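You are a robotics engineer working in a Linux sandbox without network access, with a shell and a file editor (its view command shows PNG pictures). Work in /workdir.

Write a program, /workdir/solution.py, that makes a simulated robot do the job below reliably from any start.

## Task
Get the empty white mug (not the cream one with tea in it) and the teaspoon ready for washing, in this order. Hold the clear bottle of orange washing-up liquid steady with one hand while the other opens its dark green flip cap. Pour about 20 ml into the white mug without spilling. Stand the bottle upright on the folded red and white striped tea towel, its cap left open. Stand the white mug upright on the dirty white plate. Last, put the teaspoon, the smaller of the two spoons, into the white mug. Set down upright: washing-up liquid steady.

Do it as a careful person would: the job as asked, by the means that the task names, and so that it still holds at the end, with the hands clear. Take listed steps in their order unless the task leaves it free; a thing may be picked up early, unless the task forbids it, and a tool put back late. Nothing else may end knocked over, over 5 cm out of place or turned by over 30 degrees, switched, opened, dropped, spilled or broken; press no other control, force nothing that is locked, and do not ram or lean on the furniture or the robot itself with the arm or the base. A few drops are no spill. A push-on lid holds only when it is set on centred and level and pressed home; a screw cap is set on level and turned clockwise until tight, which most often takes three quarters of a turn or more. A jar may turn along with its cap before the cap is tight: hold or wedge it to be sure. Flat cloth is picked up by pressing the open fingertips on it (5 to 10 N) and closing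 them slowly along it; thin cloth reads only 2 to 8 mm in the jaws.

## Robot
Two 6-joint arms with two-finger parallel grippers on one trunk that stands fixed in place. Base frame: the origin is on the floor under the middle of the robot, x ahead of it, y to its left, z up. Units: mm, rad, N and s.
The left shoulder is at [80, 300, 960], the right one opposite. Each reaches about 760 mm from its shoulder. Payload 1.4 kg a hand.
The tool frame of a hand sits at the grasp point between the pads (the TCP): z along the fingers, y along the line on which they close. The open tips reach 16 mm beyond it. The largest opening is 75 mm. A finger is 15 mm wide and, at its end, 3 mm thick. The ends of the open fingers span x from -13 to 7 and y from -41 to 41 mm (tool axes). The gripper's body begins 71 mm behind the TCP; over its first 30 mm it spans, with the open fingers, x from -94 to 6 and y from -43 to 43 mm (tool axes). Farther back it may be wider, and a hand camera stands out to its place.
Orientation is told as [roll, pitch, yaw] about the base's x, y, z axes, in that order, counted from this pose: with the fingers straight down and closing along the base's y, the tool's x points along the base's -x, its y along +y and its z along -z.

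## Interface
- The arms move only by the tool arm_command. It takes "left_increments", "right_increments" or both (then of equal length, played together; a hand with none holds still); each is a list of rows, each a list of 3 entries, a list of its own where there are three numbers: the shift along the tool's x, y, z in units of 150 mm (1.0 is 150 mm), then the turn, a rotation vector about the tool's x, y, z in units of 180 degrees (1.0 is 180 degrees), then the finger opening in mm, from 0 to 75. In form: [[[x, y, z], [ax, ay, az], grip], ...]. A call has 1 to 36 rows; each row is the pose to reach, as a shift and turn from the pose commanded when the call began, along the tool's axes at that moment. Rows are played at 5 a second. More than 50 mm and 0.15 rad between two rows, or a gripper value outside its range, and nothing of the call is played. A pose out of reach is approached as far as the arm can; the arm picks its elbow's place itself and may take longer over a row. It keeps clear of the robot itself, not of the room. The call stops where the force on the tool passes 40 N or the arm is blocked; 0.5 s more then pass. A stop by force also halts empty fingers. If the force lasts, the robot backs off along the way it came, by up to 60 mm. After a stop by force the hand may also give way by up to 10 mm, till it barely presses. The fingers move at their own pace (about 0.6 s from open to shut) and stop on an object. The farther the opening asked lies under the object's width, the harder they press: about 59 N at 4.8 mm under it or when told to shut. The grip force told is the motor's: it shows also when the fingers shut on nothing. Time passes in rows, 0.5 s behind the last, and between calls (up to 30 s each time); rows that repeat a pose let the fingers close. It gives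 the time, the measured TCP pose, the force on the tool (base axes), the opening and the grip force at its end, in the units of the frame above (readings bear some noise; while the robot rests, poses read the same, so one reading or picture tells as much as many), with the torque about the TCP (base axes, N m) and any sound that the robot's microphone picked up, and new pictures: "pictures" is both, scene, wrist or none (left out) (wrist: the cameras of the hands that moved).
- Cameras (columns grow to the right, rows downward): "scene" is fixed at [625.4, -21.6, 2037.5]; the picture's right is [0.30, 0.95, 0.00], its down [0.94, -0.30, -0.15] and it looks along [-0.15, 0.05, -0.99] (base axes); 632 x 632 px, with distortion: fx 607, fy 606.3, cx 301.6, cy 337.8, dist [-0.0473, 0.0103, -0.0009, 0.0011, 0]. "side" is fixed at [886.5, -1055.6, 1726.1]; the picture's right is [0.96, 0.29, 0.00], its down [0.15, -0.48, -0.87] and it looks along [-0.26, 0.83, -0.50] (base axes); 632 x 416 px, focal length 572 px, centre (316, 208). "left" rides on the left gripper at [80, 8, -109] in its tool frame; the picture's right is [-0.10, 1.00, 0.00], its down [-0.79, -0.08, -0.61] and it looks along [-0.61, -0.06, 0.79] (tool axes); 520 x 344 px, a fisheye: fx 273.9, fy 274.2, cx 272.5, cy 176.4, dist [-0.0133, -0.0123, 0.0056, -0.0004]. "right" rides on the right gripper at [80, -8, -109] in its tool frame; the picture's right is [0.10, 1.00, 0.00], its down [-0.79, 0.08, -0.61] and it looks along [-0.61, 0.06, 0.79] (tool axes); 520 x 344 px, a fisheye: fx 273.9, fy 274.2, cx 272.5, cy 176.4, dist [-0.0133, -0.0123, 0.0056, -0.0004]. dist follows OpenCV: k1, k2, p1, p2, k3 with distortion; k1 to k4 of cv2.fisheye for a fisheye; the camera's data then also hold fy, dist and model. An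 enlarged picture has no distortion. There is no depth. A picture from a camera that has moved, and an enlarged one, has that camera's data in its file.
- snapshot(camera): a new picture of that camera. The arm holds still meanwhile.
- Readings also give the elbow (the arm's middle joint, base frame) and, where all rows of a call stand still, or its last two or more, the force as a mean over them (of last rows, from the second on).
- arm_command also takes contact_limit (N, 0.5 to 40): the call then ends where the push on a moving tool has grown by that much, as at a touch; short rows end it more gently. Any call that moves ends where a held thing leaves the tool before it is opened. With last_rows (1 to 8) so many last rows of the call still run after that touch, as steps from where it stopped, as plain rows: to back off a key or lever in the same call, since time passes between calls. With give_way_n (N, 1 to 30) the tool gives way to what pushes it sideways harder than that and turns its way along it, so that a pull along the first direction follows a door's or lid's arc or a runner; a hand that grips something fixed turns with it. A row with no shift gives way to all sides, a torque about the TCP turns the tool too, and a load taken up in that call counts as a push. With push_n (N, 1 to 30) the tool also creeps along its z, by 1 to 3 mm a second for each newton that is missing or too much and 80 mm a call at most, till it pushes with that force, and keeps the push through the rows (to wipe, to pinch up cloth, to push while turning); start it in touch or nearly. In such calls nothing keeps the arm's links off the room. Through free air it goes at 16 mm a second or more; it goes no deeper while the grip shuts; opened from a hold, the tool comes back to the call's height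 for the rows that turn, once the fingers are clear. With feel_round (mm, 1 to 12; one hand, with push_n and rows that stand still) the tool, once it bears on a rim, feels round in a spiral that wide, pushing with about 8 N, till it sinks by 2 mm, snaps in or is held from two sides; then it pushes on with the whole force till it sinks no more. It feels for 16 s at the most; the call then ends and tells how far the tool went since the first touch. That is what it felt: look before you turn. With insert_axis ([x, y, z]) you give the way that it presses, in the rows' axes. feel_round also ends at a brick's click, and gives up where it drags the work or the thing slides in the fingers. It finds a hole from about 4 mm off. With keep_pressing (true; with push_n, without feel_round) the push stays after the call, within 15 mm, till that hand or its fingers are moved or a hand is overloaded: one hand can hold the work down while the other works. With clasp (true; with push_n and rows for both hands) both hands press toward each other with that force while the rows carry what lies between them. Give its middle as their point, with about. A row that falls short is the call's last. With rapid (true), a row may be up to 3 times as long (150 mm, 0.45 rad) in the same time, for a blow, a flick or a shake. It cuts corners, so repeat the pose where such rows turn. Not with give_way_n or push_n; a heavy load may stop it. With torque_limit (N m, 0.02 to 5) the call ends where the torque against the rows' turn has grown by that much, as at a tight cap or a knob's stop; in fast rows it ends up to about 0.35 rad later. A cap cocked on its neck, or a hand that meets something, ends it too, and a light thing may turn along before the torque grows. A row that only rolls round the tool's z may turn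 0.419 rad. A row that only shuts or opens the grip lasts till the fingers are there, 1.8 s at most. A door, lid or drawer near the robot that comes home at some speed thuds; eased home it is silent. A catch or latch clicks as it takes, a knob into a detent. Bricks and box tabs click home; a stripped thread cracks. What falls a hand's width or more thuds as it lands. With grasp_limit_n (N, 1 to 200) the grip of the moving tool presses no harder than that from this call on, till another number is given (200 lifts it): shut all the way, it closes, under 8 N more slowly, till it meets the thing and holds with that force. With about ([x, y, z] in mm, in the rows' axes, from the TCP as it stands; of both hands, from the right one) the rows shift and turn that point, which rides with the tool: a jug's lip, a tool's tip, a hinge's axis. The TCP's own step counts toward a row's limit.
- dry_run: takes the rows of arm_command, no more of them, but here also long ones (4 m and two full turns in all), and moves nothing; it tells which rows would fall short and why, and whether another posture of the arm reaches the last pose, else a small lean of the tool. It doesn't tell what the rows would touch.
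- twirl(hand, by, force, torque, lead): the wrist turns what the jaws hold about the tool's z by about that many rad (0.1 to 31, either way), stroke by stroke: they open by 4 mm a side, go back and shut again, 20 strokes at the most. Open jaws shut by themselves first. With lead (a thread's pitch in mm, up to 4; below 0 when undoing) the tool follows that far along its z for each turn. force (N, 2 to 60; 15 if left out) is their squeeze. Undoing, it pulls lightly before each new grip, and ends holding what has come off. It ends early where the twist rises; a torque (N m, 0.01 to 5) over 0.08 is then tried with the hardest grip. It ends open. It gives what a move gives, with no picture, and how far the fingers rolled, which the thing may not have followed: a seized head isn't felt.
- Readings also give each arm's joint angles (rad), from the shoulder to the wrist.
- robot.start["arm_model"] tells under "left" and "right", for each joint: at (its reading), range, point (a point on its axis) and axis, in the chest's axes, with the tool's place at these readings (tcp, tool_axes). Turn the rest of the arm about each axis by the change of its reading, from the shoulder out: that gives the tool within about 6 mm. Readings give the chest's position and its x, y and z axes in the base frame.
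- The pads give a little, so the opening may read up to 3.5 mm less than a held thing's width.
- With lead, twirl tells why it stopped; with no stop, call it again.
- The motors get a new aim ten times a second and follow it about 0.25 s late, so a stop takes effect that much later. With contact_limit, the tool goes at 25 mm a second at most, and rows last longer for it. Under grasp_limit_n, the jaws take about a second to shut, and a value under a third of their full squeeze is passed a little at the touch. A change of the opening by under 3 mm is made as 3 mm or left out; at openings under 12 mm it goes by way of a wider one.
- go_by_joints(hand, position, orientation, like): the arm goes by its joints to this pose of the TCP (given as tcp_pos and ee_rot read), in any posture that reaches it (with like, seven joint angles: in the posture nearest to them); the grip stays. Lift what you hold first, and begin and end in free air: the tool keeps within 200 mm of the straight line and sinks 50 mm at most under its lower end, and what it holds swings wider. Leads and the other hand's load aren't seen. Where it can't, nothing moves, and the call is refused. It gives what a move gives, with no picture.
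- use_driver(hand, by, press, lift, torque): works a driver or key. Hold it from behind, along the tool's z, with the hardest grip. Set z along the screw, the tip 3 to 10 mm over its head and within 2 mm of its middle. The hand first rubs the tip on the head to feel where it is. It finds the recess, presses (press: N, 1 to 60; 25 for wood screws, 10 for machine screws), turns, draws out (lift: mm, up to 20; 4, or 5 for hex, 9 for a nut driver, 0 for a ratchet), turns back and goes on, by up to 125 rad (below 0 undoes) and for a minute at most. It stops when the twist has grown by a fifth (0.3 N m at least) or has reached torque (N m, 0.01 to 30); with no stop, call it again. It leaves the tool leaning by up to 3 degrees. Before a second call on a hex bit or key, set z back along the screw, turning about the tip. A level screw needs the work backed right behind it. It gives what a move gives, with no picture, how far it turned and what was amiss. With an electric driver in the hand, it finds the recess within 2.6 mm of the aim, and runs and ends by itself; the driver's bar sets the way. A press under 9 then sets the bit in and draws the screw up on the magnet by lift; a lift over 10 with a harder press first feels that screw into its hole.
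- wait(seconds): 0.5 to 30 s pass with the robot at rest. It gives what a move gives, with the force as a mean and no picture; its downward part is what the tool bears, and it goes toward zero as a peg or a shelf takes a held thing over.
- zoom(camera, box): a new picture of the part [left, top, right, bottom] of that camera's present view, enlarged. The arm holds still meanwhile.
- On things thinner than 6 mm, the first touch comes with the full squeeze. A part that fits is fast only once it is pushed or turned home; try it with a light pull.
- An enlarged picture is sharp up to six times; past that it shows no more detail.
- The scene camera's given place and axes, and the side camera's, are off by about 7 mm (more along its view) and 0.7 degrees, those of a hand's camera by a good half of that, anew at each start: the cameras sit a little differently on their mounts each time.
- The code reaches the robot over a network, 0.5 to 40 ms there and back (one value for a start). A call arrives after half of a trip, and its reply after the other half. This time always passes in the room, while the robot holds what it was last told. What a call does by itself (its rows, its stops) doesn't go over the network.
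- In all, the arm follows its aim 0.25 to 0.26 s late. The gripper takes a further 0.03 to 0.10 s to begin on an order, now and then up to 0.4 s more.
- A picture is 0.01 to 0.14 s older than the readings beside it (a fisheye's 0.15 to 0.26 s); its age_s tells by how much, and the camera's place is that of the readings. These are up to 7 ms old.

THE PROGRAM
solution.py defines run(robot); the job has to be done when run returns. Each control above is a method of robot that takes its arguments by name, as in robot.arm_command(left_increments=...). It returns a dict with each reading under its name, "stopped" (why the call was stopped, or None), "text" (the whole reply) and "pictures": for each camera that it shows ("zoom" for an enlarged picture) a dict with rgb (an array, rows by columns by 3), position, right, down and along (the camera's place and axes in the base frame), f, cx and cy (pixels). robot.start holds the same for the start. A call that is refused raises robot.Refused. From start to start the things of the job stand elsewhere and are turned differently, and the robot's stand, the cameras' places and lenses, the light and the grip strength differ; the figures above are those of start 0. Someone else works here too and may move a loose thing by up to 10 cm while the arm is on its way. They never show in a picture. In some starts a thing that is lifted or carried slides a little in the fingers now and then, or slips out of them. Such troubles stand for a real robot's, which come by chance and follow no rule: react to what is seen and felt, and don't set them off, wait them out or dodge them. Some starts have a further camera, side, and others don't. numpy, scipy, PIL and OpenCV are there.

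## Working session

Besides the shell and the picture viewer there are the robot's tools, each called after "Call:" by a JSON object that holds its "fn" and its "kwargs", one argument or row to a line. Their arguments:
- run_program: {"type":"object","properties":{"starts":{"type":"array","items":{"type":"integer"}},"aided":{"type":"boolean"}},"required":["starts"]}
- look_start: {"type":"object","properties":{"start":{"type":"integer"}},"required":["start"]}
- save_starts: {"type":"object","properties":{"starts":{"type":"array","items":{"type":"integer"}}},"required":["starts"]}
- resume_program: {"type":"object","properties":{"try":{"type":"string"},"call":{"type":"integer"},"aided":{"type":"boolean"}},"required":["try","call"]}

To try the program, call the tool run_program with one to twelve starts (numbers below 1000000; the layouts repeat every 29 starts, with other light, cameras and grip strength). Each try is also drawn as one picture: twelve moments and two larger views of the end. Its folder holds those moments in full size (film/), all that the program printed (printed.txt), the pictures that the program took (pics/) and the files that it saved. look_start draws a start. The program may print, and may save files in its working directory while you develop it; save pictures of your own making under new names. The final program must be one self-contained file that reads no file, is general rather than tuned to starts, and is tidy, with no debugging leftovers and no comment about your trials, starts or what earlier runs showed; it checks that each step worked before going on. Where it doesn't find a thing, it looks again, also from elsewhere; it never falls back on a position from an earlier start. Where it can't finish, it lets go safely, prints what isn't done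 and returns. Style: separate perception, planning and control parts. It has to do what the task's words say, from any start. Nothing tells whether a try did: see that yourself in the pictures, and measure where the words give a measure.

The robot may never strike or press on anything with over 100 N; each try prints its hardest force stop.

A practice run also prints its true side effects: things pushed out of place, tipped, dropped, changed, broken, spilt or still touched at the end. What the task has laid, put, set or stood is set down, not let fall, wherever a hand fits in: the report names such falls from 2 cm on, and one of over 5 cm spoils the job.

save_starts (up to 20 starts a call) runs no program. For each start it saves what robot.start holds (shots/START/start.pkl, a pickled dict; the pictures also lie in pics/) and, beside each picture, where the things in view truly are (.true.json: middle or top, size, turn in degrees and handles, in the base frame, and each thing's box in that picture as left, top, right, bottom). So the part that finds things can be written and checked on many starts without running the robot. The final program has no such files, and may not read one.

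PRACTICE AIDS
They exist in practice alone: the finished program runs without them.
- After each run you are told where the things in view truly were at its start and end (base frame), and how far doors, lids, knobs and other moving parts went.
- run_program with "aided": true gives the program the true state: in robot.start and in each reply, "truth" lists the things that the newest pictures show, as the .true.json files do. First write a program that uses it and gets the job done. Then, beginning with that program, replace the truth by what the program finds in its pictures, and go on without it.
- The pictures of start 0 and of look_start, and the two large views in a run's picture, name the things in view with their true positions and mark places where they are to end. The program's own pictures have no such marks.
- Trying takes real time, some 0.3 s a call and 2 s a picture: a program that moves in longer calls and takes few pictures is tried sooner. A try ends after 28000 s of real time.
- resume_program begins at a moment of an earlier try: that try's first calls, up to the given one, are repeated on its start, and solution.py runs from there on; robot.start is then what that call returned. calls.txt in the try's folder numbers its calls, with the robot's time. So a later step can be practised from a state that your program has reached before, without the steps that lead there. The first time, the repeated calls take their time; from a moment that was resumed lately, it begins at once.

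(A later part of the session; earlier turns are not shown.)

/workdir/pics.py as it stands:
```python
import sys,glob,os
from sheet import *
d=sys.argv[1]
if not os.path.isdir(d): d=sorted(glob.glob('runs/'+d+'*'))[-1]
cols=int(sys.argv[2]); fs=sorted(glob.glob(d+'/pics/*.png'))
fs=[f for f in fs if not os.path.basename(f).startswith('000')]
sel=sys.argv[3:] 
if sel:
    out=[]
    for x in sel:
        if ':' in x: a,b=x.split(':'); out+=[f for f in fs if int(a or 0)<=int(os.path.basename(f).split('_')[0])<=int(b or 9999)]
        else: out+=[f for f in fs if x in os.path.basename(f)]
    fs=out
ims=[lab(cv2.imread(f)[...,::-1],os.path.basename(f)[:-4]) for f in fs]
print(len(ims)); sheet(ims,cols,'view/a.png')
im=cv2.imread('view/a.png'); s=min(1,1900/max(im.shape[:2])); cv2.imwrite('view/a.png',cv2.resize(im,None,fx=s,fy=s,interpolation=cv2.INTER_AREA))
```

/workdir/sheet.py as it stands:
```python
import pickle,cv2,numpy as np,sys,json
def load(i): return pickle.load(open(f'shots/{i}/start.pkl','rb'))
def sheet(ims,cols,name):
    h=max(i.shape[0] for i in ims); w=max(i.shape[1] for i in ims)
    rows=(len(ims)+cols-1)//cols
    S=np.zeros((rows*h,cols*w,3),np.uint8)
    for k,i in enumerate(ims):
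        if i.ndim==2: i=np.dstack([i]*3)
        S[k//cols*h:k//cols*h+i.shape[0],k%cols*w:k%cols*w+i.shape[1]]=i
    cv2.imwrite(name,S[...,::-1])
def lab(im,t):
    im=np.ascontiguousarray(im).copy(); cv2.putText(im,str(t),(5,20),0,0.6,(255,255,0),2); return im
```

```bash
cd /workdir; for s in 52 26 1 28; do echo == $s; grep -v "no hand can" runs/062_start$s/said.txt | cut -c1-200 | head -70; done; sed -n 1,60p runs/062_start52/trace.txt | cut -c1-300 | tail -25
```

```text
== 52
[5 9s] note plate (486,-168,900,0) 0.83  
[5 9s] note towel (766,4,900,65) 0.90  
[6 9s] note bottle (588,99,900,-57) 0.53 lid 0 [ 588   99 1007] y-61.0 t0
[7 9s] note mug (572,234,899,170) 0.90  [554 238 947] y169.0 t0
[8 9s] tint 0.07 n29
[9 9s] note spoon (497,-373,900,89) 0.74  [ 496 -377  907] y89.0 t0
[9 9s] SPOON r 206 err [2.1 1.4 0. ] pitch 0 tilt 0 yaw 89 89.0 0.74 plate@[ 487 -171  910] y-90.0 t0
[29 48s] gripped left mug  y-39 p29 gap 8.4 miss [ 0.4 -1.8  1.2]
[35 52s] TROUBLE the mug has slipped
[41 58s] NOTSEEN mug (576,237,900,-9) 0.10  [597 207 931] y147.0 t89
[57 98s] TROUBLE the mug is not to be seen
[57 98s] LOST spoon@[ 496 -377  907] y89.0 t0 plate@[ 487 -171  910] y-90.0 t0
[57 98s] cpu 15
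== 26
[5 9s] note plate (441,-121,900,0) 0.83  
[5 9s] note towel (694,-6,900,65) 0.94  
[6 9s] note bottle (535,86,900,111) 0.74 lid 0 [ 536   84 1007] y113.0 t0
[7 9s] note mug (422,274,900,-147) 0.63  [408 258 947] y-147.0 t0
[8 9s] tint 0.05 n142
[9 9s] note spoon (489,-312,899,149) 0.69  [ 497 -314  907] y150.0 t0
[9 9s] SPOON r 196 err [-1.6 -0.7 -0. ] pitch 0 tilt 0 yaw 149 150.0 0.69 plate@[ 448 -124  910] y-68.0 t0
[28 46s] gripped left mug  y-57 p39 gap 7.8 miss [ 0.7 -0.1  1.3]
[32 49s] lifted mug w 2.1 z 933.0 gap 7.6
[41 55s] confirm plate 56 0.85/0.86
[46 59s] set mug (442,-121,906,-148) miss [-0.1  2.9  7.1]
[52 66s] note mug (443,-115,906,-153) 0.69  [ 432 -126  954] y-151.0 t0
[54 66s] SPOON r 196 err [-1.6 -0.6 -0. ] pitch 0 tilt 0 yaw 149 150.0 0.71 plate@[ 448 -124  910] y-68.0 t0
[63 81s] TROUBLE the right hand cannot reach along its way
[72 86s] SPOON r 196 err [-1.5 -0.6  0. ] pitch 0 tilt 0 yaw 149 150.0 0.70 plate@[ 448 -124  910] y-68.0 t0
[82 106s] mouth change 0.000
[99 129s] gripped right spoon  y-28 p69 gap 2.4 miss [-7.9  0.8  1.9]
[100 131s] lifted spoon w 0.0 z 929.0 gap 2.4
[104 138s] DROP at 90 z 1155
[105 138s] TROUBLE the spoon was let fall
[112 143s] mouth change 0.000
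[115 143s] note spoon (545,-168,907,162) 0.70  [ 552 -170  915] y164.0 t4
[115 143s] SPOON r 113 err [-0.3 -0.8 -0.6] pitch 5 tilt 4 yaw 162 164.0 0.70 plate@[ 448 -124  910] y-68.0 t0
[125 166s] mouth change 0.000
[144 194s] gripped right spoon  y35 p68 gap 5.6 miss [ 4.2 -2.6 11.9]
[146 196s] lifted spoon w 0.0 z 938.0 gap 5.6
[153 204s] set spoon (424,-278,900,156) miss [ 1.6 -0.6  3.5]
[161 210s] note spoon (419,-281,899,160) 0.71  [ 428 -284  907] y161.0 t18
[161 210s] SPOON r 160 err [-2.3 -0.5 -0. ] pitch 0 tilt 18 yaw 160 161.0 0.71 plate@[ 449 -125  910] y-67.0 t0
[178 238s] gripped right spoon  y-25 p78 gap 7.2 miss [-1.1 -3.8  3. ]
[179 239s] lifted spoon w 0.0 z 932.0 gap 1.6
[183 246s] DROP at 72 z 1186
[184 246s] TROUBLE the spoon was let fall
[192 252s] mouth change 0.000
[195 252s] note spoon (513,-178,909,176) 0.68  [ 519 -179  919] y177.0 t8
[195 252s] SPOON r 88 err [ 0.3 -2.  -2.2] pitch -4 tilt 8 yaw 176 177.0 0.68 plate@[ 449 -125  910] y-67.0 t0
[204 274s] mouth change 0.000
[209 274s] SPOON r 88 err [ 0.5 -2.1 -2. ] pitch -4 tilt 8 yaw 176 177.0 0.68 plate@[ 449 -125  910] y-67.0 t0
[219 294s] mouth change 0.000
[224 294s] SPOON r 88 err [ 0.5 -2.  -1.9] pitch -4 tilt 8 yaw 176 177.0 0.67 plate@[ 449 -125  910] y-67.0 t0
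[233 313s] mouth change 0.000
[238 313s] SPOON r 88 err [ 0.5 -2.  -1.9] pitch -4 tilt 8 yaw 176 177.0 0.67 plate@[ 449 -125  910] y-67.0 t0
[247 332s] mouth change 0.000
[252 332s] SPOON r 88 err [ 0.5 -2.  -1.9] pitch -4 tilt 8 yaw 176 177.0 0.67 plate@[ 449 -125  910] y-67.0 t0
[261 351s] mouth change 0.000
[266 351s] SPOON r 88 err [ 0.6 -2.  -1.9] pitch -4 tilt 8 yaw 176 177.0 0.67 plate@[ 449 -125  910] y-67.0 t0
[275 370s] mouth change 0.000
[280 370s] SPOON r 88 err [ 0.6 -2.  -1.9] pitch -4 tilt 8 yaw 176 177.0 0.67 plate@[ 449 -125  910] y-67.0 t0
[289 389s] mouth change 0.000
[294 389s] SPOON r 88 err [ 0.5 -2.  -1.9] pitch -4 tilt 8 yaw 176 177.0 0.67 plate@[ 449 -125  910] y-67.0 t0
[304 409s] mouth change 0.000
[309 409s] SPOON r 88 err [ 0.5 -2.  -2. ] pitch -4 tilt 8 yaw 176 177.0 0.67 plate@[ 449 -125  910] y-67.0 t0
[319 429s] mouth change 0.000
[324 429s] SPOON r 88 err [ 0.5 -2.  -1.9] pitch -4 tilt 8 yaw 176 177.0 0.67 plate@[ 449 -125  910] y-67.0 t0
[333 448s] mouth change 0.000
[338 448s] SPOON r 88 err [ 0.8 -2.  -1.9] pitch -4 tilt 8 yaw 176 177.0 0.67 plate@[ 449 -125  910] y-67.0 t0
[348 468s] mouth change 0.000
[353 468s] SPOON r 88 err [ 0.5 -2.  -1.8] pitch -4 tilt 8 yaw 176 177.0 0.67 plate@[ 449 -125  910] y-67.0 t0
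[363 488s] mouth change 0.000
[368 488s] SPOON r 88 err [ 0.5 -2.  -1.9] pitch -4 tilt 8 yaw 176 177.0 0.67 plate@[ 449 -125  910] y-67.0 t0
[378 508s] mouth change 0.000
[383 508s] SPOON r 88 err [ 0.5 -2.  -1.9] pitch -4 tilt 8 yaw 176 177.0 0.67 plate@[ 449 -125  910] y-67.0 t0
[392 528s] mouth change 0.000
[397 528s] SPOON r 88 err [ 0.6 -2.  -1.9] pitch -4 tilt 8 yaw 176 177.0 0.67 plate@[ 449 -125  910] y-67.0 t0
[406 547s] mouth change 0.000
[411 547s] SPOON r 88 err [ 0.5 -2.  -1.9] pitch -4 tilt 8 yaw 176 177.0 0.67 plate@[ 449 -125  910] y-67.0 t0
[420 567s] mouth change 0.000
[425 567s] SPOON r 88 err [ 0.4 -2.  -2. ] pitch -4 tilt 8 yaw 176 177.0 0.67 plate@[ 449 -125  910] y-67.0 t0
[434 587s] mouth change 0.000
[439 587s] SPOON r 88 err [ 0.5 -2.  -1.9] pitch -4 tilt 8 yaw 176 177.0 0.67 plate@[ 449 -125  910] y-67.0 t0
== 1
[5 9s] note plate (512,-114,899,0) 0.83  
[5 9s] note towel (736,-18,900,14) 0.93  
[6 9s] note bottle (562,94,899,34) 0.70 lid 0 [ 552  100 1007] y33.0 t0
[7 9s] note mug (591,344,899,84) 0.81  [584 368 947] y82.0 t0
[8 9s] tint 0.07 n146
[9 9s] note spoon (593,-313,899,-172) 0.70  [ 582 -306  907] y-173.0 t0
[9 9s] SPOON r 214 err [-0.9 -0.7 -0. ] pitch 0 tilt 0 yaw -172 -173.0 0.70 plate@[ 500 -108  910] y88.0 t0
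[28 45s] gripped left mug  y-45 p29 gap 8.0 miss [-0.6  1.2  0.4]
[34 50s] lifted mug w 2.4 z 938.0 gap 7.8
[45 59s] confirm plate 58 0.85/0.86
[51 63s] set mug (512,-114,906,84) miss [-4.8  2.3  2.8]
[58 71s] note mug (513,-116,905,80) 0.78  [505 -92 954] y79.0 t0
[60 71s] SPOON r 214 err [-1.  -0.7  0. ] pitch 0 tilt 0 yaw -172 -173.0 0.70 plate@[ 500 -108  910] y88.0 t0
[79 104s] gripped right spoon  y6 p52 gap 5.2 miss [-1.5  1.5  6. ]
[80 106s] lifted spoon w 0.0 z 929.0 gap 5.2
[88 115s] set spoon (460,-338,900,-110) miss [ 4.2  1.3 -2.6]
[96 122s] note spoon (461,-339,899,-109) 0.74  [ 450 -330  907] y-110.0 t5
[96 122s] SPOON r 227 err [-0.8 -2.6 -0. ] pitch 0 tilt 5 yaw -109 -110.0 0.74 plate@[ 500 -108  910] y88.0 t0
[111 147s] gripped right spoon  y77 p87 gap 7.3 miss [-0.3  5.6  3.3]
[112 148s] lifted spoon w 0.0 z 931.0 gap 7.3
[116 156s] DROP at 79 z 1202
[117 156s] TROUBLE the spoon was let fall
[124 161s] mouth change 0.000
[128 161s] note spoon (434,-161,910,-10) 0.65  [ 423 -154  920] y-12.0 t16
[128 161s] SPOON r 89 err [-0.5 -1.  -2.2] pitch -4 tilt 16 yaw -10 -12.0 0.65 plate@[ 500 -108  910] y88.0 t0
[137 184s] mouth change 0.000
[156 206s] gripped right spoon  y-10 p68 gap 6.3 miss [ 9.  1. 24.]
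[157 208s] lifted spoon w 0.0 z 940.0 gap 6.3
[161 216s] DROP at 67 z 1246
[162 216s] TROUBLE the spoon was let fall
[169 222s] mouth change 0.000
[172 222s] note spoon (580,-189,908,-77) 0.70  [ 568 -182  919] y-78.0 t13
[172 222s] SPOON r 100 err [-0.4 -1.9 -3.2] pitch -11 tilt 13 yaw -77 -78.0 0.70 plate@[ 500 -108  910] y88.0 t0
[182 244s] mouth change 0.000
[199 271s] gripped right spoon  y15 p69 gap 3.4 miss [ 1.9  9.9 -4.3]
[202 276s] lifted spoon w 0.0 z 939.0 gap 3.4
[208 283s] set spoon (478,-344,900,-96) miss [ 4.9 -0.9  5.2]
[225 291s] note spoon (476,-349,900,-104) 0.58  [ 465 -340  907] y-106.0 t13
[225 291s] SPOON r 234 err [-0.8 -3.   0. ] pitch 0 tilt 13 yaw -104 -106.0 0.58 plate@[ 500 -108  910] y88.0 t0
[239 325s] gripped right spoon  y108 p88 gap 7.8 miss [-0.7  6.2 -2. ]
[240 327s] lifted spoon w 0.0 z 930.0 gap 7.8
[244 334s] DROP at 81 z 1156
[245 334s] TROUBLE the spoon was let fall
[252 340s] mouth change 0.000
[263 340s] note spoon (560,-206,906,131) 0.41  [ 549 -201  918] y131.0 t6
[263 340s] SPOON r 105 err [-0.9  0.3 -4.3] pitch 4 tilt 6 yaw 131 131.0 0.41 plate@[ 500 -108  910] y88.0 t0
[273 369s] mouth change 0.000
[286 390s] gripped right spoon  y-15 p73 gap 4.8 miss [ -3.1   3.8 -10.9]
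[287 391s] lifted spoon w 0.0 z 937.0 gap 4.8
[295 399s] set spoon (478,-320,900,123) miss [ 1.5  0.7 -2.8]
[303 405s] note spoon (479,-319,899,126) 0.75  [ 468 -313  907] y126.0 t0
[303 405s] SPOON r 207 err [-1.  -0.4 -0. ] pitch 0 tilt 0 yaw 126 126.0 0.75 plate@[ 500 -108  910] y88.0 t0
[319 432s] gripped right spoon  y-52 p78 gap 8.0 miss [-1.9 -1.3  0.4]
[320 434s] lifted spoon w 0.0 z 932.0 gap 8.0
[324 440s] DROP at 83 z 1148
[325 440s] TROUBLE the spoon was let fall
[332 446s] mouth change 0.000
[343 446s] note spoon (556,-197,909,144) 0.46  [ 545 -191  919] y145.0 t7
[343 446s] SPOON r 94 err [-1.4  0.2 -2.2] pitch -4 tilt 7 yaw 144 145.0 0.46 plate@[ 500 -108  910] y88.0 t0
[353 476s] mouth change 0.000
[367 498s] TROUBLE the fingers missed the spoon
[384 505s] SPOON r 94 err [-2.2  0.2 -2.4] pitch -4 tilt 7 yaw 142 143.0 0.46 plate@[ 502 -108  910] y85.0 t0
[393 535s] mouth change 0.000
[409 561s] TROUBLE the fingers missed the spoon
[426 568s] SPOON r 94 err [-2.4  0.  -1.8] pitch -4 tilt 7 yaw 143 143.0 0.46 plate@[ 502 -108  910] y86.0 t0
[435 599s] mouth change 0.000
[450 622s] TROUBLE the fingers missed the spoon
[467 629s] SPOON r 93 err [-1.8 -0.1 -2.2] pitch -4 tilt 7 yaw 143 143.0 0.45 plate@[ 503 -109  910] y85.0 t0
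[476 660s] mouth change 0.000
[488 678s] TROUBLE the fingers missed the spoon
== 28
[5 9s] note plate (465,-127,900,0) 0.86  
[5 9s] note towel (706,34,900,5) 0.91  
[6 9s] note bottle (439,176,899,83) 0.70 lid 0 [ 444  179 1007] y83.0 t0
[7 9s] note mug (499,342,900,120) 0.77  [498 360 947] y118.0 t0
[8 9s] tint 0.05 n230
[9 9s] note spoon (545,-292,900,-6) 0.68  [ 546 -293  907] y-7.0 t0
[9 9s] SPOON r 185 err [2. 3. 0.] pitch 0 tilt 0 yaw -6 -7.0 0.68 plate@[ 468 -125  910] y178.0 t0
[28 45s] gripped left mug  y-50 p39 gap 7.0 miss [-1.6 -0.3 -0.4]
[31 48s] lifted mug w 2.7 z 934.0 gap 7.0
[43 58s] confirm plate 65 0.90/0.90
[50 63s] set mug (465,-127,906,116) miss [-3.5  2.6  8.8]
[56 70s] note mug (466,-126,905,109) 0.82  [ 464 -108  954] y108.0 t0
[58 70s] SPOON r 185 err [ 1.9  3.  -0. ] pitch 0 tilt 0 yaw -6 -7.0 0.68 plate@[ 468 -125  910] y178.0 t0
[75 94s] gripped right spoon  y-6 p53 gap 7.4 miss [-0.4  0.6  6.6]
[76 96s] lifted spoon w 0.0 z 930.0 gap 7.4
[80 102s] DROP at 95 z 1097
[81 102s] TROUBLE the spoon was let fall
[88 108s] mouth change 0.000
[99 108s] note spoon (475,-213,909,-24) 0.43  [ 480 -212  920] y-31.0 t15
[99 108s] SPOON r 87 err [-1.1  0.7 -4. ] pitch -3 tilt 15 yaw -24 -31.0 0.43 plate@[ 468 -125  910] y178.0 t0
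[109 138s] mouth change 0.000
[113 142s] sight right spoon 0.48 [ 0.4  1.4 -3.4] [ 1.   0.8 -8.9] sd [5.5 5.4 3.4] chi 13
[116 146s] sight right spoon 0.38 [ 5.3 -2.6 -0.3] [0.1 2.7 6.5] sd [4.8 4.8 3.7] chi 11
[124 156s] gripped right spoon  y-24 p58 gap 8.8 miss [-0.3  1.5  2.4]
[125 158s] lifted spoon w 0.0 z 941.0 gap 8.8
[129 168s] DROP at 78 z 1199
[130 168s] TROUBLE the spoon was let fall
[138 177s] mouth change 0.000
[141 177s] note spoon (538,-116,911,-121) 0.58  [ 542 -115  920] y-121.0 t13
[141 177s] SPOON r 74 err [-1.1  0.6 -1.8] pitch -5 tilt 13 yaw -121 -121.0 0.58 plate@[ 468 -125  910] y178.0 t0
[151 199s] mouth change 0.000
[171 234s] gripped right spoon  y79 p44 gap 4.9 miss [ 4.5 -0.5  7.1]
[172 235s] lifted spoon w 0.0 z 941.0 gap 4.9
[179 248s] set spoon (430,-338,900,90) miss [-0.1 -1.2 -0.5]
[187 255s] note spoon (430,-344,900,93) 0.71  [ 432 -344  907] y93.0 t18
[187 255s] SPOON r 221 err [1.1 2.6 0. ] pitch 0 tilt 18 yaw 93 93.0 0.71 plate@[ 468 -125  910] y178.0 t0
[205 284s] gripped right spoon  y-105 p87 gap 7.7 miss [ 1.4 -8.   3.9]
[206 286s] lifted spoon w 0.0 z 930.0 gap 7.7
[210 293s] DROP at 108 z 1098
[211 293s] TROUBLE the spoon was let fall
[218 298s] mouth change 0.000
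[229 298s] NOTSEEN spoon (712,392,899,170) 0.30  [ 501 -223  918] y126.0 t8
[244 345s] NOTSEEN spoon (446,-440,899,-140) 0.28  [ 501 -223  918] y126.0 t8
[254 361s] NOTSEEN spoon (590,-374,899,-41) 0.31  [ 501 -223  918] y126.0 t8
[255 365s] TROUBLE the spoon is not to be seen
[255 365s] LOST spoon@[ 501 -223  918] y126.0 t8 plate@[ 468 -125  910] y178.0 t0
[255 365s] cpu 81
18 30.9 r 8 go<calibrate<run<run<<module> at [ 323.2 -303.1 1177.5] y0 p21 lag [0.3 1.1 0.2] [ 0.5 -0.   0.1 -0.2  0.4  0.3] q [  0 -40 109  42  90   0] w 0.0 b [ 0.   0.1  0.1 -0.2  0.1 -0.1] F [0.7 2.7 3.9] gap 74.9  
19 32.4 l 3 fingers<grip<hold<stand<<lambda><run at [ 321.9  301.9 1177. ] y0 p21 lag [1.8 0.2 1.8] [-0.4 -0.   0.1 -0.8 -0.5 -0.2] q [  0 -40 108  43  90   0] w 0.0 b [-0.2  0.4 -0.3 -0.1 -0.6 -0.3] F [-0.2 -1.4 -0.3] gap 32.5  
20 34.6 l 8 go<look_at<grip<hold at [ 517.9  253.6 1095.3] y-20 p56 lag [-0.5 -3.3  0.2] [ 0.4  0.2 -0.4  0.3  0.  -0.1] q [  3  29  42  74  81 -14] w 0.0 b [-0.2  0.4 -0.3 -0.1 -0.6 -0.3] F [-9.7  1.3 -8.5] gap 32.5  
23 37.9 l 7 go<grip<hold<stand at [ 595.5  261.9 1053. ] y-37 p28 lag [ 1.6  1.  -7.8] [-0.1  0.8  0.3 -0.4 -0.2 -0.3] q [ -4  23  78  24  53 -26] w 0.0 b [-0.   0.1 -0.2 -0.1 -0.1 -0. ] F [-6.4 -1.  -1.9] gap 32.5  
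26 41.8 l 11 settle<grip<hold<stand<<lambda><run at [ 595.   264.2 1046.6] y-38 p28 lag [0.1 0.7 1.4] [-0.1 -0.1  0.1 -0.2 -0.2 -0.1] q [ -5  23  79  24  52 -29] w 0.0 b [ 0.   0.2 -0.2  0.   0.   0. ] F [-0.5 -1.1 -1.4] gap 32.5  
27 43.7 l 7 glide<grip<hold at [ 595.3  266.1 1002.4] y-38 p27 lag [ 0.1  0.7 -7.6] [-0.1  0.6  0.7 -0.8 -0.2 -0. ] q [ -5  23  88  13  52 -29] w 0.0 b [-0.   0.  -0.  -0.1 -0.1 -0. ] F [ 0.7 -0.2  2.5] gap 32.5  
28 46.5 l 11 settle<grip<hold<stand<<lambda><run at [595.4 265.4 999.1] y-38 p28 lag [-0.4 -0.6  0.7] [ 0.  -0.1  0.   0.  -0.1 -0.2] q [ -5  24  89  13  52 -29] w 0.0 b [ 0.   0.   0.1 -0.2  0.   0.1] F [-2.  -0.7 -1. ] gap 32.5  
29 47.8 l 3 fingers<grip<hold<stand<<lambda><run at [594.4 263.3 999.2] y-39 p27 lag [0.6 1.6 0.6] [-0.  -0.1  0.  -0.1  0.4 -0.6] q [ -5  24  89  13  51 -28] w 0.0 b [ 0.  -0.   0.1 -0.1 -0.  -0. ] F [ 1.  -0.5  1.5] gap 8.4  
30 48.5 l H glide<lift<lift<carry at [ 589.1  264.2 1001.1] y-39 p29 lag [ 7.3  0.  29. ] [ 0.  -1.5 -1.8 -1.  -0.2 -0.3] q [ -5  23  87  16  52 -29] w 2.6 b [ 0.  -0.   0.1 -0.1 -0.  -0. ] F [-3.5 -0.4 -7.6] gap 8.4  mug@[549 243 948] y166.0 t1
31 49.3 l H glide<lift<lift<carry at [ 593.3  266.2 1020.3] y-38 p28 lag [ 4.2 -2.2 31.4] [ 0.  -2.  -1.1 -1.7 -1.   0.2] q [ -5  23  84  19  52 -29] w 2.6 b [ 0.  -0.   0.1 -0.1 -0.  -0. ] F [-3.3 -0.9 -7.2] gap 8.4  mug@[554 245 965] y166.0 t2
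32 50.1 l H glide<lift<lift<carry at [ 594.8  266.  1043.3] y-37 p27 lag [ 3.1 -2.3 30. ] [-0.  -1.7 -1.3 -1.5 -0.9  0.5] q [ -5  22  82  20  52 -30] w 2.6 b [ 0.  -0.   0.1 -0.1 -0.  -0. ] F [ 1.9  0.5 -3.1] gap 12.2  mug@[599 249 950] y-174.0 t38
33 50.7 l H glide<settle<lift<lift at [ 596.3  265.3 1045.4] y-37 p27 lag [ 3.1 -4.9  2.6] [-0.1  0.2  0.8 -3.1 -2.2  1.6] q [ -5  22  81  20  52 -29] w 2.4 b [ 0.   0.3  0.4 -0.3 -0.3  0.3] F [1.  1.2 0.4] gap 0.0 stopped (left hand): the held thing left the tool; the commanded pose is now the meas
34 51.4 l H regain<_check<glide<settle at [ 599.9  263.7 1056.5] y-37 p25 lag [ 0.5 -1.6 14.5] [ 0.  -0.9 -0.5 -0.6 -0.6  0.2] q [ -5  22  81  19  52 -29] w 2.4 b [ 0.   0.3  0.4 -0.3 -0.3  0.3] F [ 0.1 -0.3 -3.3] gap 0.0  mug@[597 207 931] y147.0 t89
35 52.2 r H regain<_check<glide<settle at [ 322.8 -301.9 1176.8] y0 p21 lag [ 0.9  0.  -0.3] [-0.2  0.3 -0.2  0.1 -0.3 -0.1] q [  0 -40 109  42  90   0] w 0.0 b [ 0.3  0.3 -0.2  0.1  0.1 -0.1] F [-0.8 -1.8 -0.1] gap 74.9  
36 53.5 l 3 fingers<release<let_go<clear_hands<run<run<<module> at [ 600.2  263.1 1058.6] y-37 p24 lag [ 0.2 -1.  12.4] [ 0.  -0.8 -0.5 -0.3 -0.3  0.3] q [ -5  21  81  18  51 -29] w 0.0 b [ 0.   0.3  0.4 -0.3 -0.3  0.3] F [ 1.4 -0.1 -1.4] gap 31.8  
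37 55.6 l 8 glide<withdraw<let_go<clear_hands at [ 599.4  261.  1102.6] y-38 p24 lag [ 1.1  0.2 -0.9] [-0.1  0.8 -1.2  1.  -0.3  0.1] q [ -5  23  69  30  51 -28] w 0.0 b [ 0.   0.3  0.4 -0.3 -0.3  0.3] F [-9.9 -1.1 -6.4] gap 31.8  
38 58.3 l 10 go<withdraw<let_go<clear_hands<run at [ 322.3  299.1 1178.9] y0 p21 lag [-1.1  0.6 -4.9] [-0.5 -0.2  0.7  0.2 -0.6  0.1] q [  0 -40 108  43  90   0] w 0.0 b [-0.   0.3 -0.2  0.1 -0.1  0. ] F [1.2 0.8 2.6] gap 31.8  
42 65.7 l 16 search<search<survey<run at [ 371.9  236.5 1294.7] y-29 p34 lag [ 1.3 -0.7  0.4] [ 0.   0.3 -0.1 -0.  -0.5  0.6] q [-12  -5  57  80  56  91] w 0.0 b [-0.4  0.3  0.  -0.1 -0.5 -0.1] F [-1.5 -2.  -5.3] gap 31.8  
45 70.5 l 16 search<search<survey<run at [ 322.4  300.  1178.1] y0 p21 lag [ 1.2 -0.4 -0.5] [ 0.3 -0.2  0.6 -0.8  0.2 -0.6] q [  0 -40 108  42  89   0] w 0.0 b [-0.1  0.   0.2 -0.3 -0.3  0.1] F [ 1.4 -0.5  4.2] gap 31.8  
46 74.7 l 17 search<search<survey<run at [ 365.6  384.  1277. ] y41 p33 lag [-0.3 -0.5  0.4] [ 0.3 -0.   0.2 -0.1  0.6  0. ] q [ 11  -4  62  80 131 -86] w 0.0 b [ 0.   0.2  0.1 -0.3 -0.2 -0.1] F [-0.2  1.7 -0.5] gap 31.8  
49 79.7 l 17 search<search<survey<run at [ 322.   300.8 1178.2] y0 p21 lag [ 1.1 -1.1 -0.9] [ 0.4 -0.3  0.7 -0.9  0.4  0.5] q [  0 -40 108  42  89   0] w 0.0 b [ 0.  -0.2  0.4 -0.4  0.   0.2] F [ 0.7 -0.4  4. ] gap 31.8  
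50 83.4 r 16 search<search<survey<run at [ 372.1 -233.6 1295.1] y29 p34 lag [ 0.4  0.7 -0.4] [ 0.1  0.4 -0.5  0.5 -0.2  0.3] q [-11  -5  57  80  57  91] w 0.0 b [ 0.3  0.3 -0.2  0.1  0.1 -0.1] F [ 0.5  1.6 -0.2] gap 74.9  
53 88.6 r 16 search<search<survey<run at [ 322.9 -299.5 1178.8] y0 p21 lag [ 0.1  0.5 -0.9] [ 0.4 -0.3  0.5 -0.5  0.4 -0. ] q [  0 -40 108  42  90   0] w 0.0 b [ 0.3  0.1 -0.1  0.   0.1 -0.1] F [0.7 0.5 1.9] gap 74.9  
54 92.5 r 17 search<search<survey<run at [ 363.2 -382.8 1277.2] y-41 p33 lag [ 0.9 -0.2  1. ] [ 0.   0.3 -0.3  0.2  0.2 -0.7] q [ 11  -5  62  80 132 -85] w 0.0 b [0.2 0.2 0.  0.  0.1 0.1] F [-1.1 -2.8 -3.9] gap 74.9  
57 97.8 r 17 search<search<survey<run at [ 322.  -300.6 1179.6] y0 p21 lag [ 0.9  0.9 -1.4] [ 0.3 -0.4  1.  -1.   0.3  0.4] q [  0 -40 108  43  89   0] w 0.0 b [ 0.  -0.   0.1 -0.2 -0.  -0.1] F [0.3 0.5 0.1] gap 74.9  
```

View /workdir/runs/062_start52/film.png

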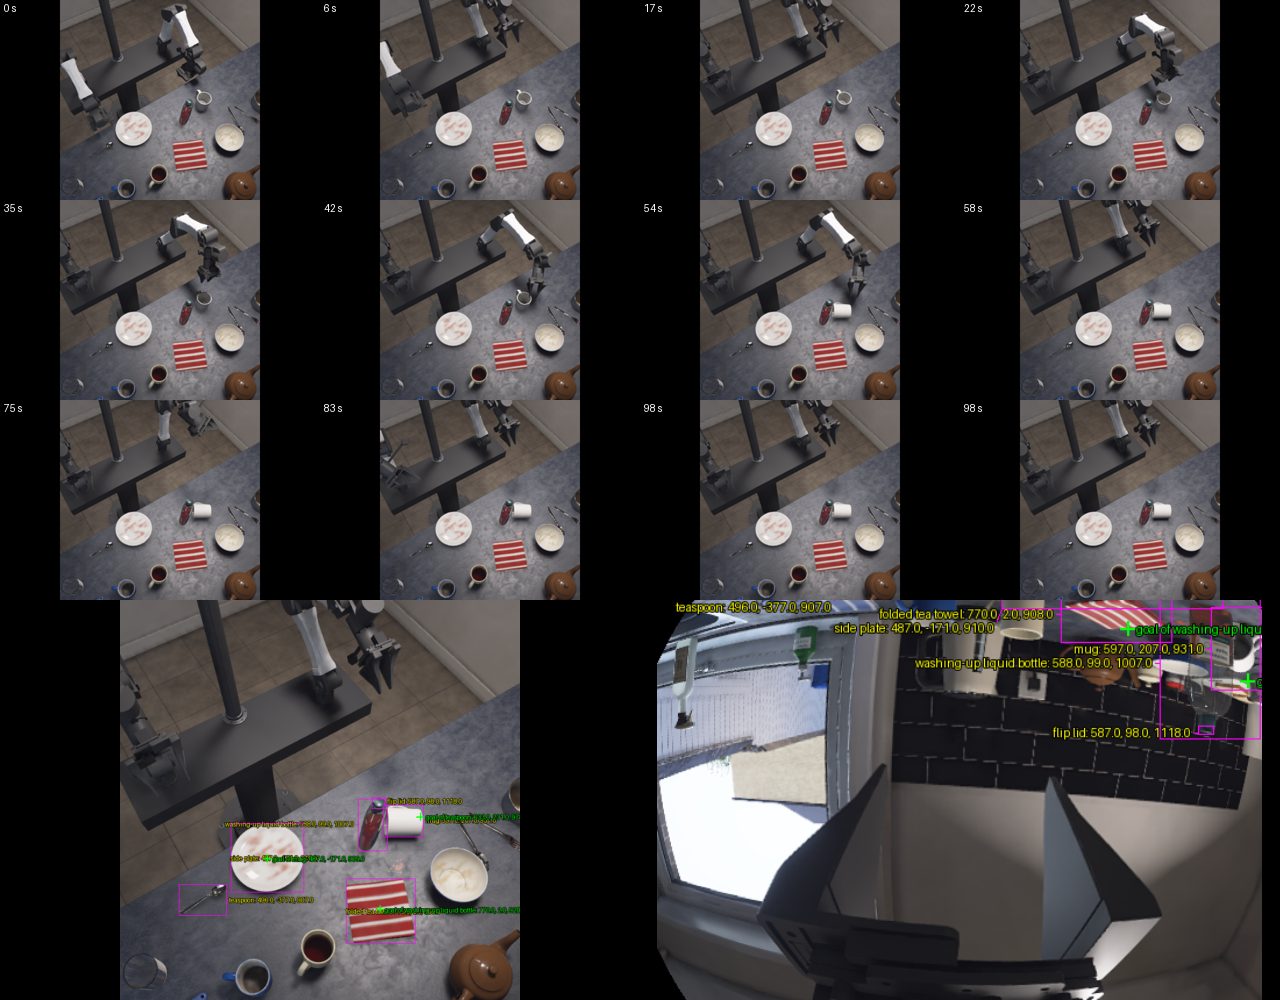

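```bash
cd /workdir; grep -H -i "slipped\|has slid" runs/*/printed.txt | grep -v TROUBLE | cut -c1-140; echo; ls runs | cut -c1-3 | uniq -c | tail -22 | tr '\n' ' '; echo; cat dev/show.py dev/pics.py; sed -n 1,20p dev/t_s6.py; tail -22 runs/062_start28/calls.txt | head -0; grep -n "zoom\|snapshot" runs/062_start28/calls.txt | sed -n '/^21[0-9]/,/^23/p' | cut -c1-160; ls runs/062_start28/pics | tail -60 | tr '\n' ' '
```

```text
runs/035_start17/printed.txt:BAD r x-27 s0 y180 p54 t13 gap 5.9 miss [ 5.6 -2.9 -6.2] up gap 5.9 d[-3.4 -8.5  6.9] yaw-1 t15 the spoon has s
runs/035_start2/printed.txt:BAD r x-39 s0 y180 p45 t13 gap 7.0 miss [ 5.  -3.8 -5.6] the spoon has slipped
runs/035_start5/printed.txt:BAD r x-33 s0 y0 p45 t18 gap 6.1 miss [12.7  0.2 -0.2] up gap 6.1 d[-15.2  -6.5  -3.9] yaw2 t21 the spoon has sl
runs/037_start17/printed.txt:BAD F200 r x-36 s0 y180 p63 t13 gap 6.2 miss [-2.   0.2 -0.6] up gap 6.2 d[-16.8   0.2  -0.3] yaw0 t15 > the sp
runs/038_start8/printed.txt:Looking again, as the bottle has slipped.
runs/046_start9/printed.txt:Looking again, as the bottle has slipped.
runs/046_start9/printed.txt:Looking again, as the mug has slipped.
runs/048_start13/printed.txt:Looking again, as the spoon has slipped.
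runs/048_start18/printed.txt:Looking again, as the mug has slipped.
runs/048_start4/printed.txt:Looking again, as the bottle has slipped.
runs/049_start46/printed.txt:Looking again, as the bottle has slipped.
runs/050_start59/printed.txt:Looking again, as the bottle has slipped.
runs/050_start59/printed.txt:Looking again, as the spoon has slipped.
runs/050_start62/printed.txt:Looking again, as the spoon has slipped.
runs/050_start9/printed.txt:Looking again, as the spoon has slipped.
runs/051_start100/printed.txt:Looking again, as the spoon has slipped.
runs/051_start101/printed.txt:Looking again, as the spoon has slipped.
runs/051_start104/printed.txt:Looking again, as the spoon has slipped.
runs/051_start64/printed.txt:Looking again, as the spoon has slipped.
runs/051_start65/printed.txt:Looking again, as the spoon has slipped.
runs/056_start103/printed.txt:Looking again, as the bottle has slipped.
runs/056_start23/printed.txt:Looking again, as the spoon has slipped.
runs/056_start23/printed.txt:Looking again, as the spoon has slipped.
runs/056_start26/printed.txt:Looking again, as the spoon has slipped.
runs/056_start26/printed.txt:Looking again, as the spoon has slipped.
runs/056_start28/printed.txt:Looking again, as the spoon has slipped.
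runs/061_start52/printed.txt:Looking again, as the bottle has slid in the fingers.
runs/061_start52/printed.txt:Looking again, as the spoon has slipped.
runs/062_start52/printed.txt:Looking again, as the mug has slipped.

      1 041       1 042       1 043       1 044       1 045       2 046       6 047      12 048       8 049      12 050      12 051       1 052       1 053       1 054       8 055      12 056       1 057       1 058       1 059       4 060      12 061       4 062 
import sys,glob
for f in ('10_head','20_perception'): exec(open(f'src/{f}.py').read())
from sheet import *
def logs(pats):
    out=[]
    for p in pats:
        for f in sorted(glob.glob(f'runs/{p}*/log.pkl')):
            out+=[dict(L,run=f.split('/')[1].replace('_start','/')) for L in pickle.load(open(f,'rb'))]
    return out
def draw(L,found=None,outline=None,text=None,size=316,rad_=None):
    v=View(L['picture'],L['camera']); o=L['outline']; c=transform(L['pose'],o.mean((0,1))); h=rad_ or min(v.size[1]/2,max(30*v.scale(c),0.8*np.ptp(v.project(transform(L['pose'],o[:,0])),axis=0).max()))
    u=v.project(c); k=size/(2*h); M=np.array([[k,0,size/2-k*u[0]],[0,k,size/2-k*u[1]]]); im=cv2.warpAffine(L['picture']['rgb'],M,(size,size),flags=cv2.INTER_CUBIC); im=np.uint8(255*(im/255.)**.7)
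    for P,oo,col in ((L['pose'],o,(255,0,255)),(L['found'] if found is None else found,o if outline is None else outline,(0,255,0))):
        for p in v.project(transform(P,oo[::2,0])): cv2.circle(im,tuple(np.int32(M@[*p,1]+.5)),1,col,-1)
    return lab(im,text or '%s c%d %.2f'%(L['run'],L['call'],L['score']))
if __name__=='__main__':
    Ls=[L for L in logs(sys.argv[2:]) if sys.argv[1] in ('all',L['name'])]
    sheet([draw(L) for L in Ls[:20]],5,'view/a.png')
def pic(f):
    import json
    d=json.load(open('runs/'+f+'.json')); d['rgb']=np.ascontiguousarray(cv2.imread('runs/'+f+'.png')[...,::-1])
    for k in ('position','right','down','along'): d[k]=np.array(d[k])
    return d
import sys,cv2,glob,numpy as np
from sheet import *
run=sys.argv[1]; size=int(sys.argv[2]); ims=[]
for n in sys.argv[3:]:
    for f in sorted(glob.glob('runs/%s/pics/%03d_*.png'%(run,int(n)))):
        im=cv2.imread(f)[...,::-1]; k=size/max(im.shape[:2]); im=cv2.resize(im,None,fx=k,fy=k,interpolation=cv2.INTER_AREA if k<1 else cv2.INTER_CUBIC)
        pad=np.zeros((size,size,3),np.uint8); pad[:im.shape[0],:im.shape[1]]=im[:size,:size]
        ims.append(lab(pad,f.split('/')[-1]))
sheet(ims,1500//size,'view/a.png')
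exec(open('dev/show.py').read().split("if __name__")[0]); exec(open('dev/show.py').read().split("'view/a.png')")[1])
np.set_printoptions(precision=2,suppress=True,linewidth=200)
def centre_of(v,z=907):
    p=v.picture; d=np.array([(v.size[0]/2-p['cx'])/p['f'],(v.size[1]/2-p['cy'])/p['f'],1]); d=v.camera[:3,:3]@d; e=place_of(v.camera); return (e+d*(z-e[2])/d[2])[:2]
ims=[]
for run,n,g in (('056_start26','331',standing(428,-350,rad(171))),('056_start28','299',None)):
    v=View(pic('%s/pics/%s_zoom'%(run,n))); c=centre_of(v)
    o=strokes(spoon_corners(),130)
    print(v.picture['cx'],v.picture['cy'],v.picture['f'],c)
    best=max((v.fit(o,standing(*c,y),spread(8,yaw=.15)) for y in rad(np.arange(0,360,20))),key=lambda s:s.score)
    s=measure_spoon(v,best.pose); bowl=v.agreement(o[o[:,0,0]>23],s.pose); large=max(v.fit(o*189/140,s.pose@shift(x),spread(4,yaw=.03)).score for x in (-24,24))
    print(place_of(s.pose),np.degrees(yaw_of(s.pose)),'fit',best.score,'bowl',bowl,'larger',large,'final',s.score)
    g=np.sqrt(sum((x**2).sum(-1) for x in gradients(blur(v.colour,1.)))); print('grad',np.percentile(g,[25,50,90,99]).round(4).tolist())
    im=np.uint8(255*(v.picture['rgb']/255.)**.5); raw=im.copy()
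    for p in v.project(transform(s.pose,o[:,0])): cv2.circle(im,tuple(np.int32(p+.5)),1,(0,255,0),-1)
    ims+=[cv2.resize(x,(500,500)) for x in (raw,im,np.dstack([np.uint8(length(v.edges)*255)]*3))]
sheet(ims,3,'view/a.png')
211:211 292.6 s snapshot
215:215 298.2 s snapshot
216:216 299.2 s zoom
217:217 301.7 s zoom
218:218 301.8 s zoom
219:219 301.8 s zoom
220:220 301.9 s zoom
221:221 305.0 s zoom
222:222 305.4 s zoom
223:223 306.0 s zoom
224:224 309.4 s zoom
225:225 310.0 s zoom
226:226 310.5 s zoom
227:227 311.0 s zoom
228:228 311.5 s zoom
229:229 312.0 s zoom
232:232 317.3 s snapshot
216_zoom.json 216_zoom.png 217_zoom.json 217_zoom.png 218_zoom.json 218_zoom.png 222_right.json 222_right.png 227_right.json 227_right.png 244_scene.json 244_scene.png 248_scene.json 248_scene.png 249_zoom.json 249_zoom.png 250_zoom.json 250_zoom.png 251_zoom.json 251_zoom.png 252_zoom.json 252_zoom.png 253_zoom.json 253_zoom.png 254_zoom.json 254_zoom.png 255_zoom.json 255_zoom.png 256_zoom.json 256_zoom.png 257_zoom.json 257_zoom.png 258_zoom.json 258_zoom.png 259_zoom.json 259_zoom.png 260_zoom.json 260_zoom.png 261_zoom.json 261_zoom.png 262_zoom.json 262_zoom.png 266_left.json 266_left.png 270_left.json 270_left.png 275_right.json 275_right.png 277_zoom.json 277_zoom.png 279_zoom.json 279_zoom.png 284_right.json 284_right.png 286_zoom.json 286_zoom.png 288_zoom.json 288_zoom.png 290_zoom.json 290_zoom.png 
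```

```bash
cd /workdir; export PYTHONPATH=$PYTHONPATH:.:dev; python3 dev/pics.py 062_start28 375 244 248 249 251 252 253 254 255 256 257 258 259
```

```text
(no output)
```

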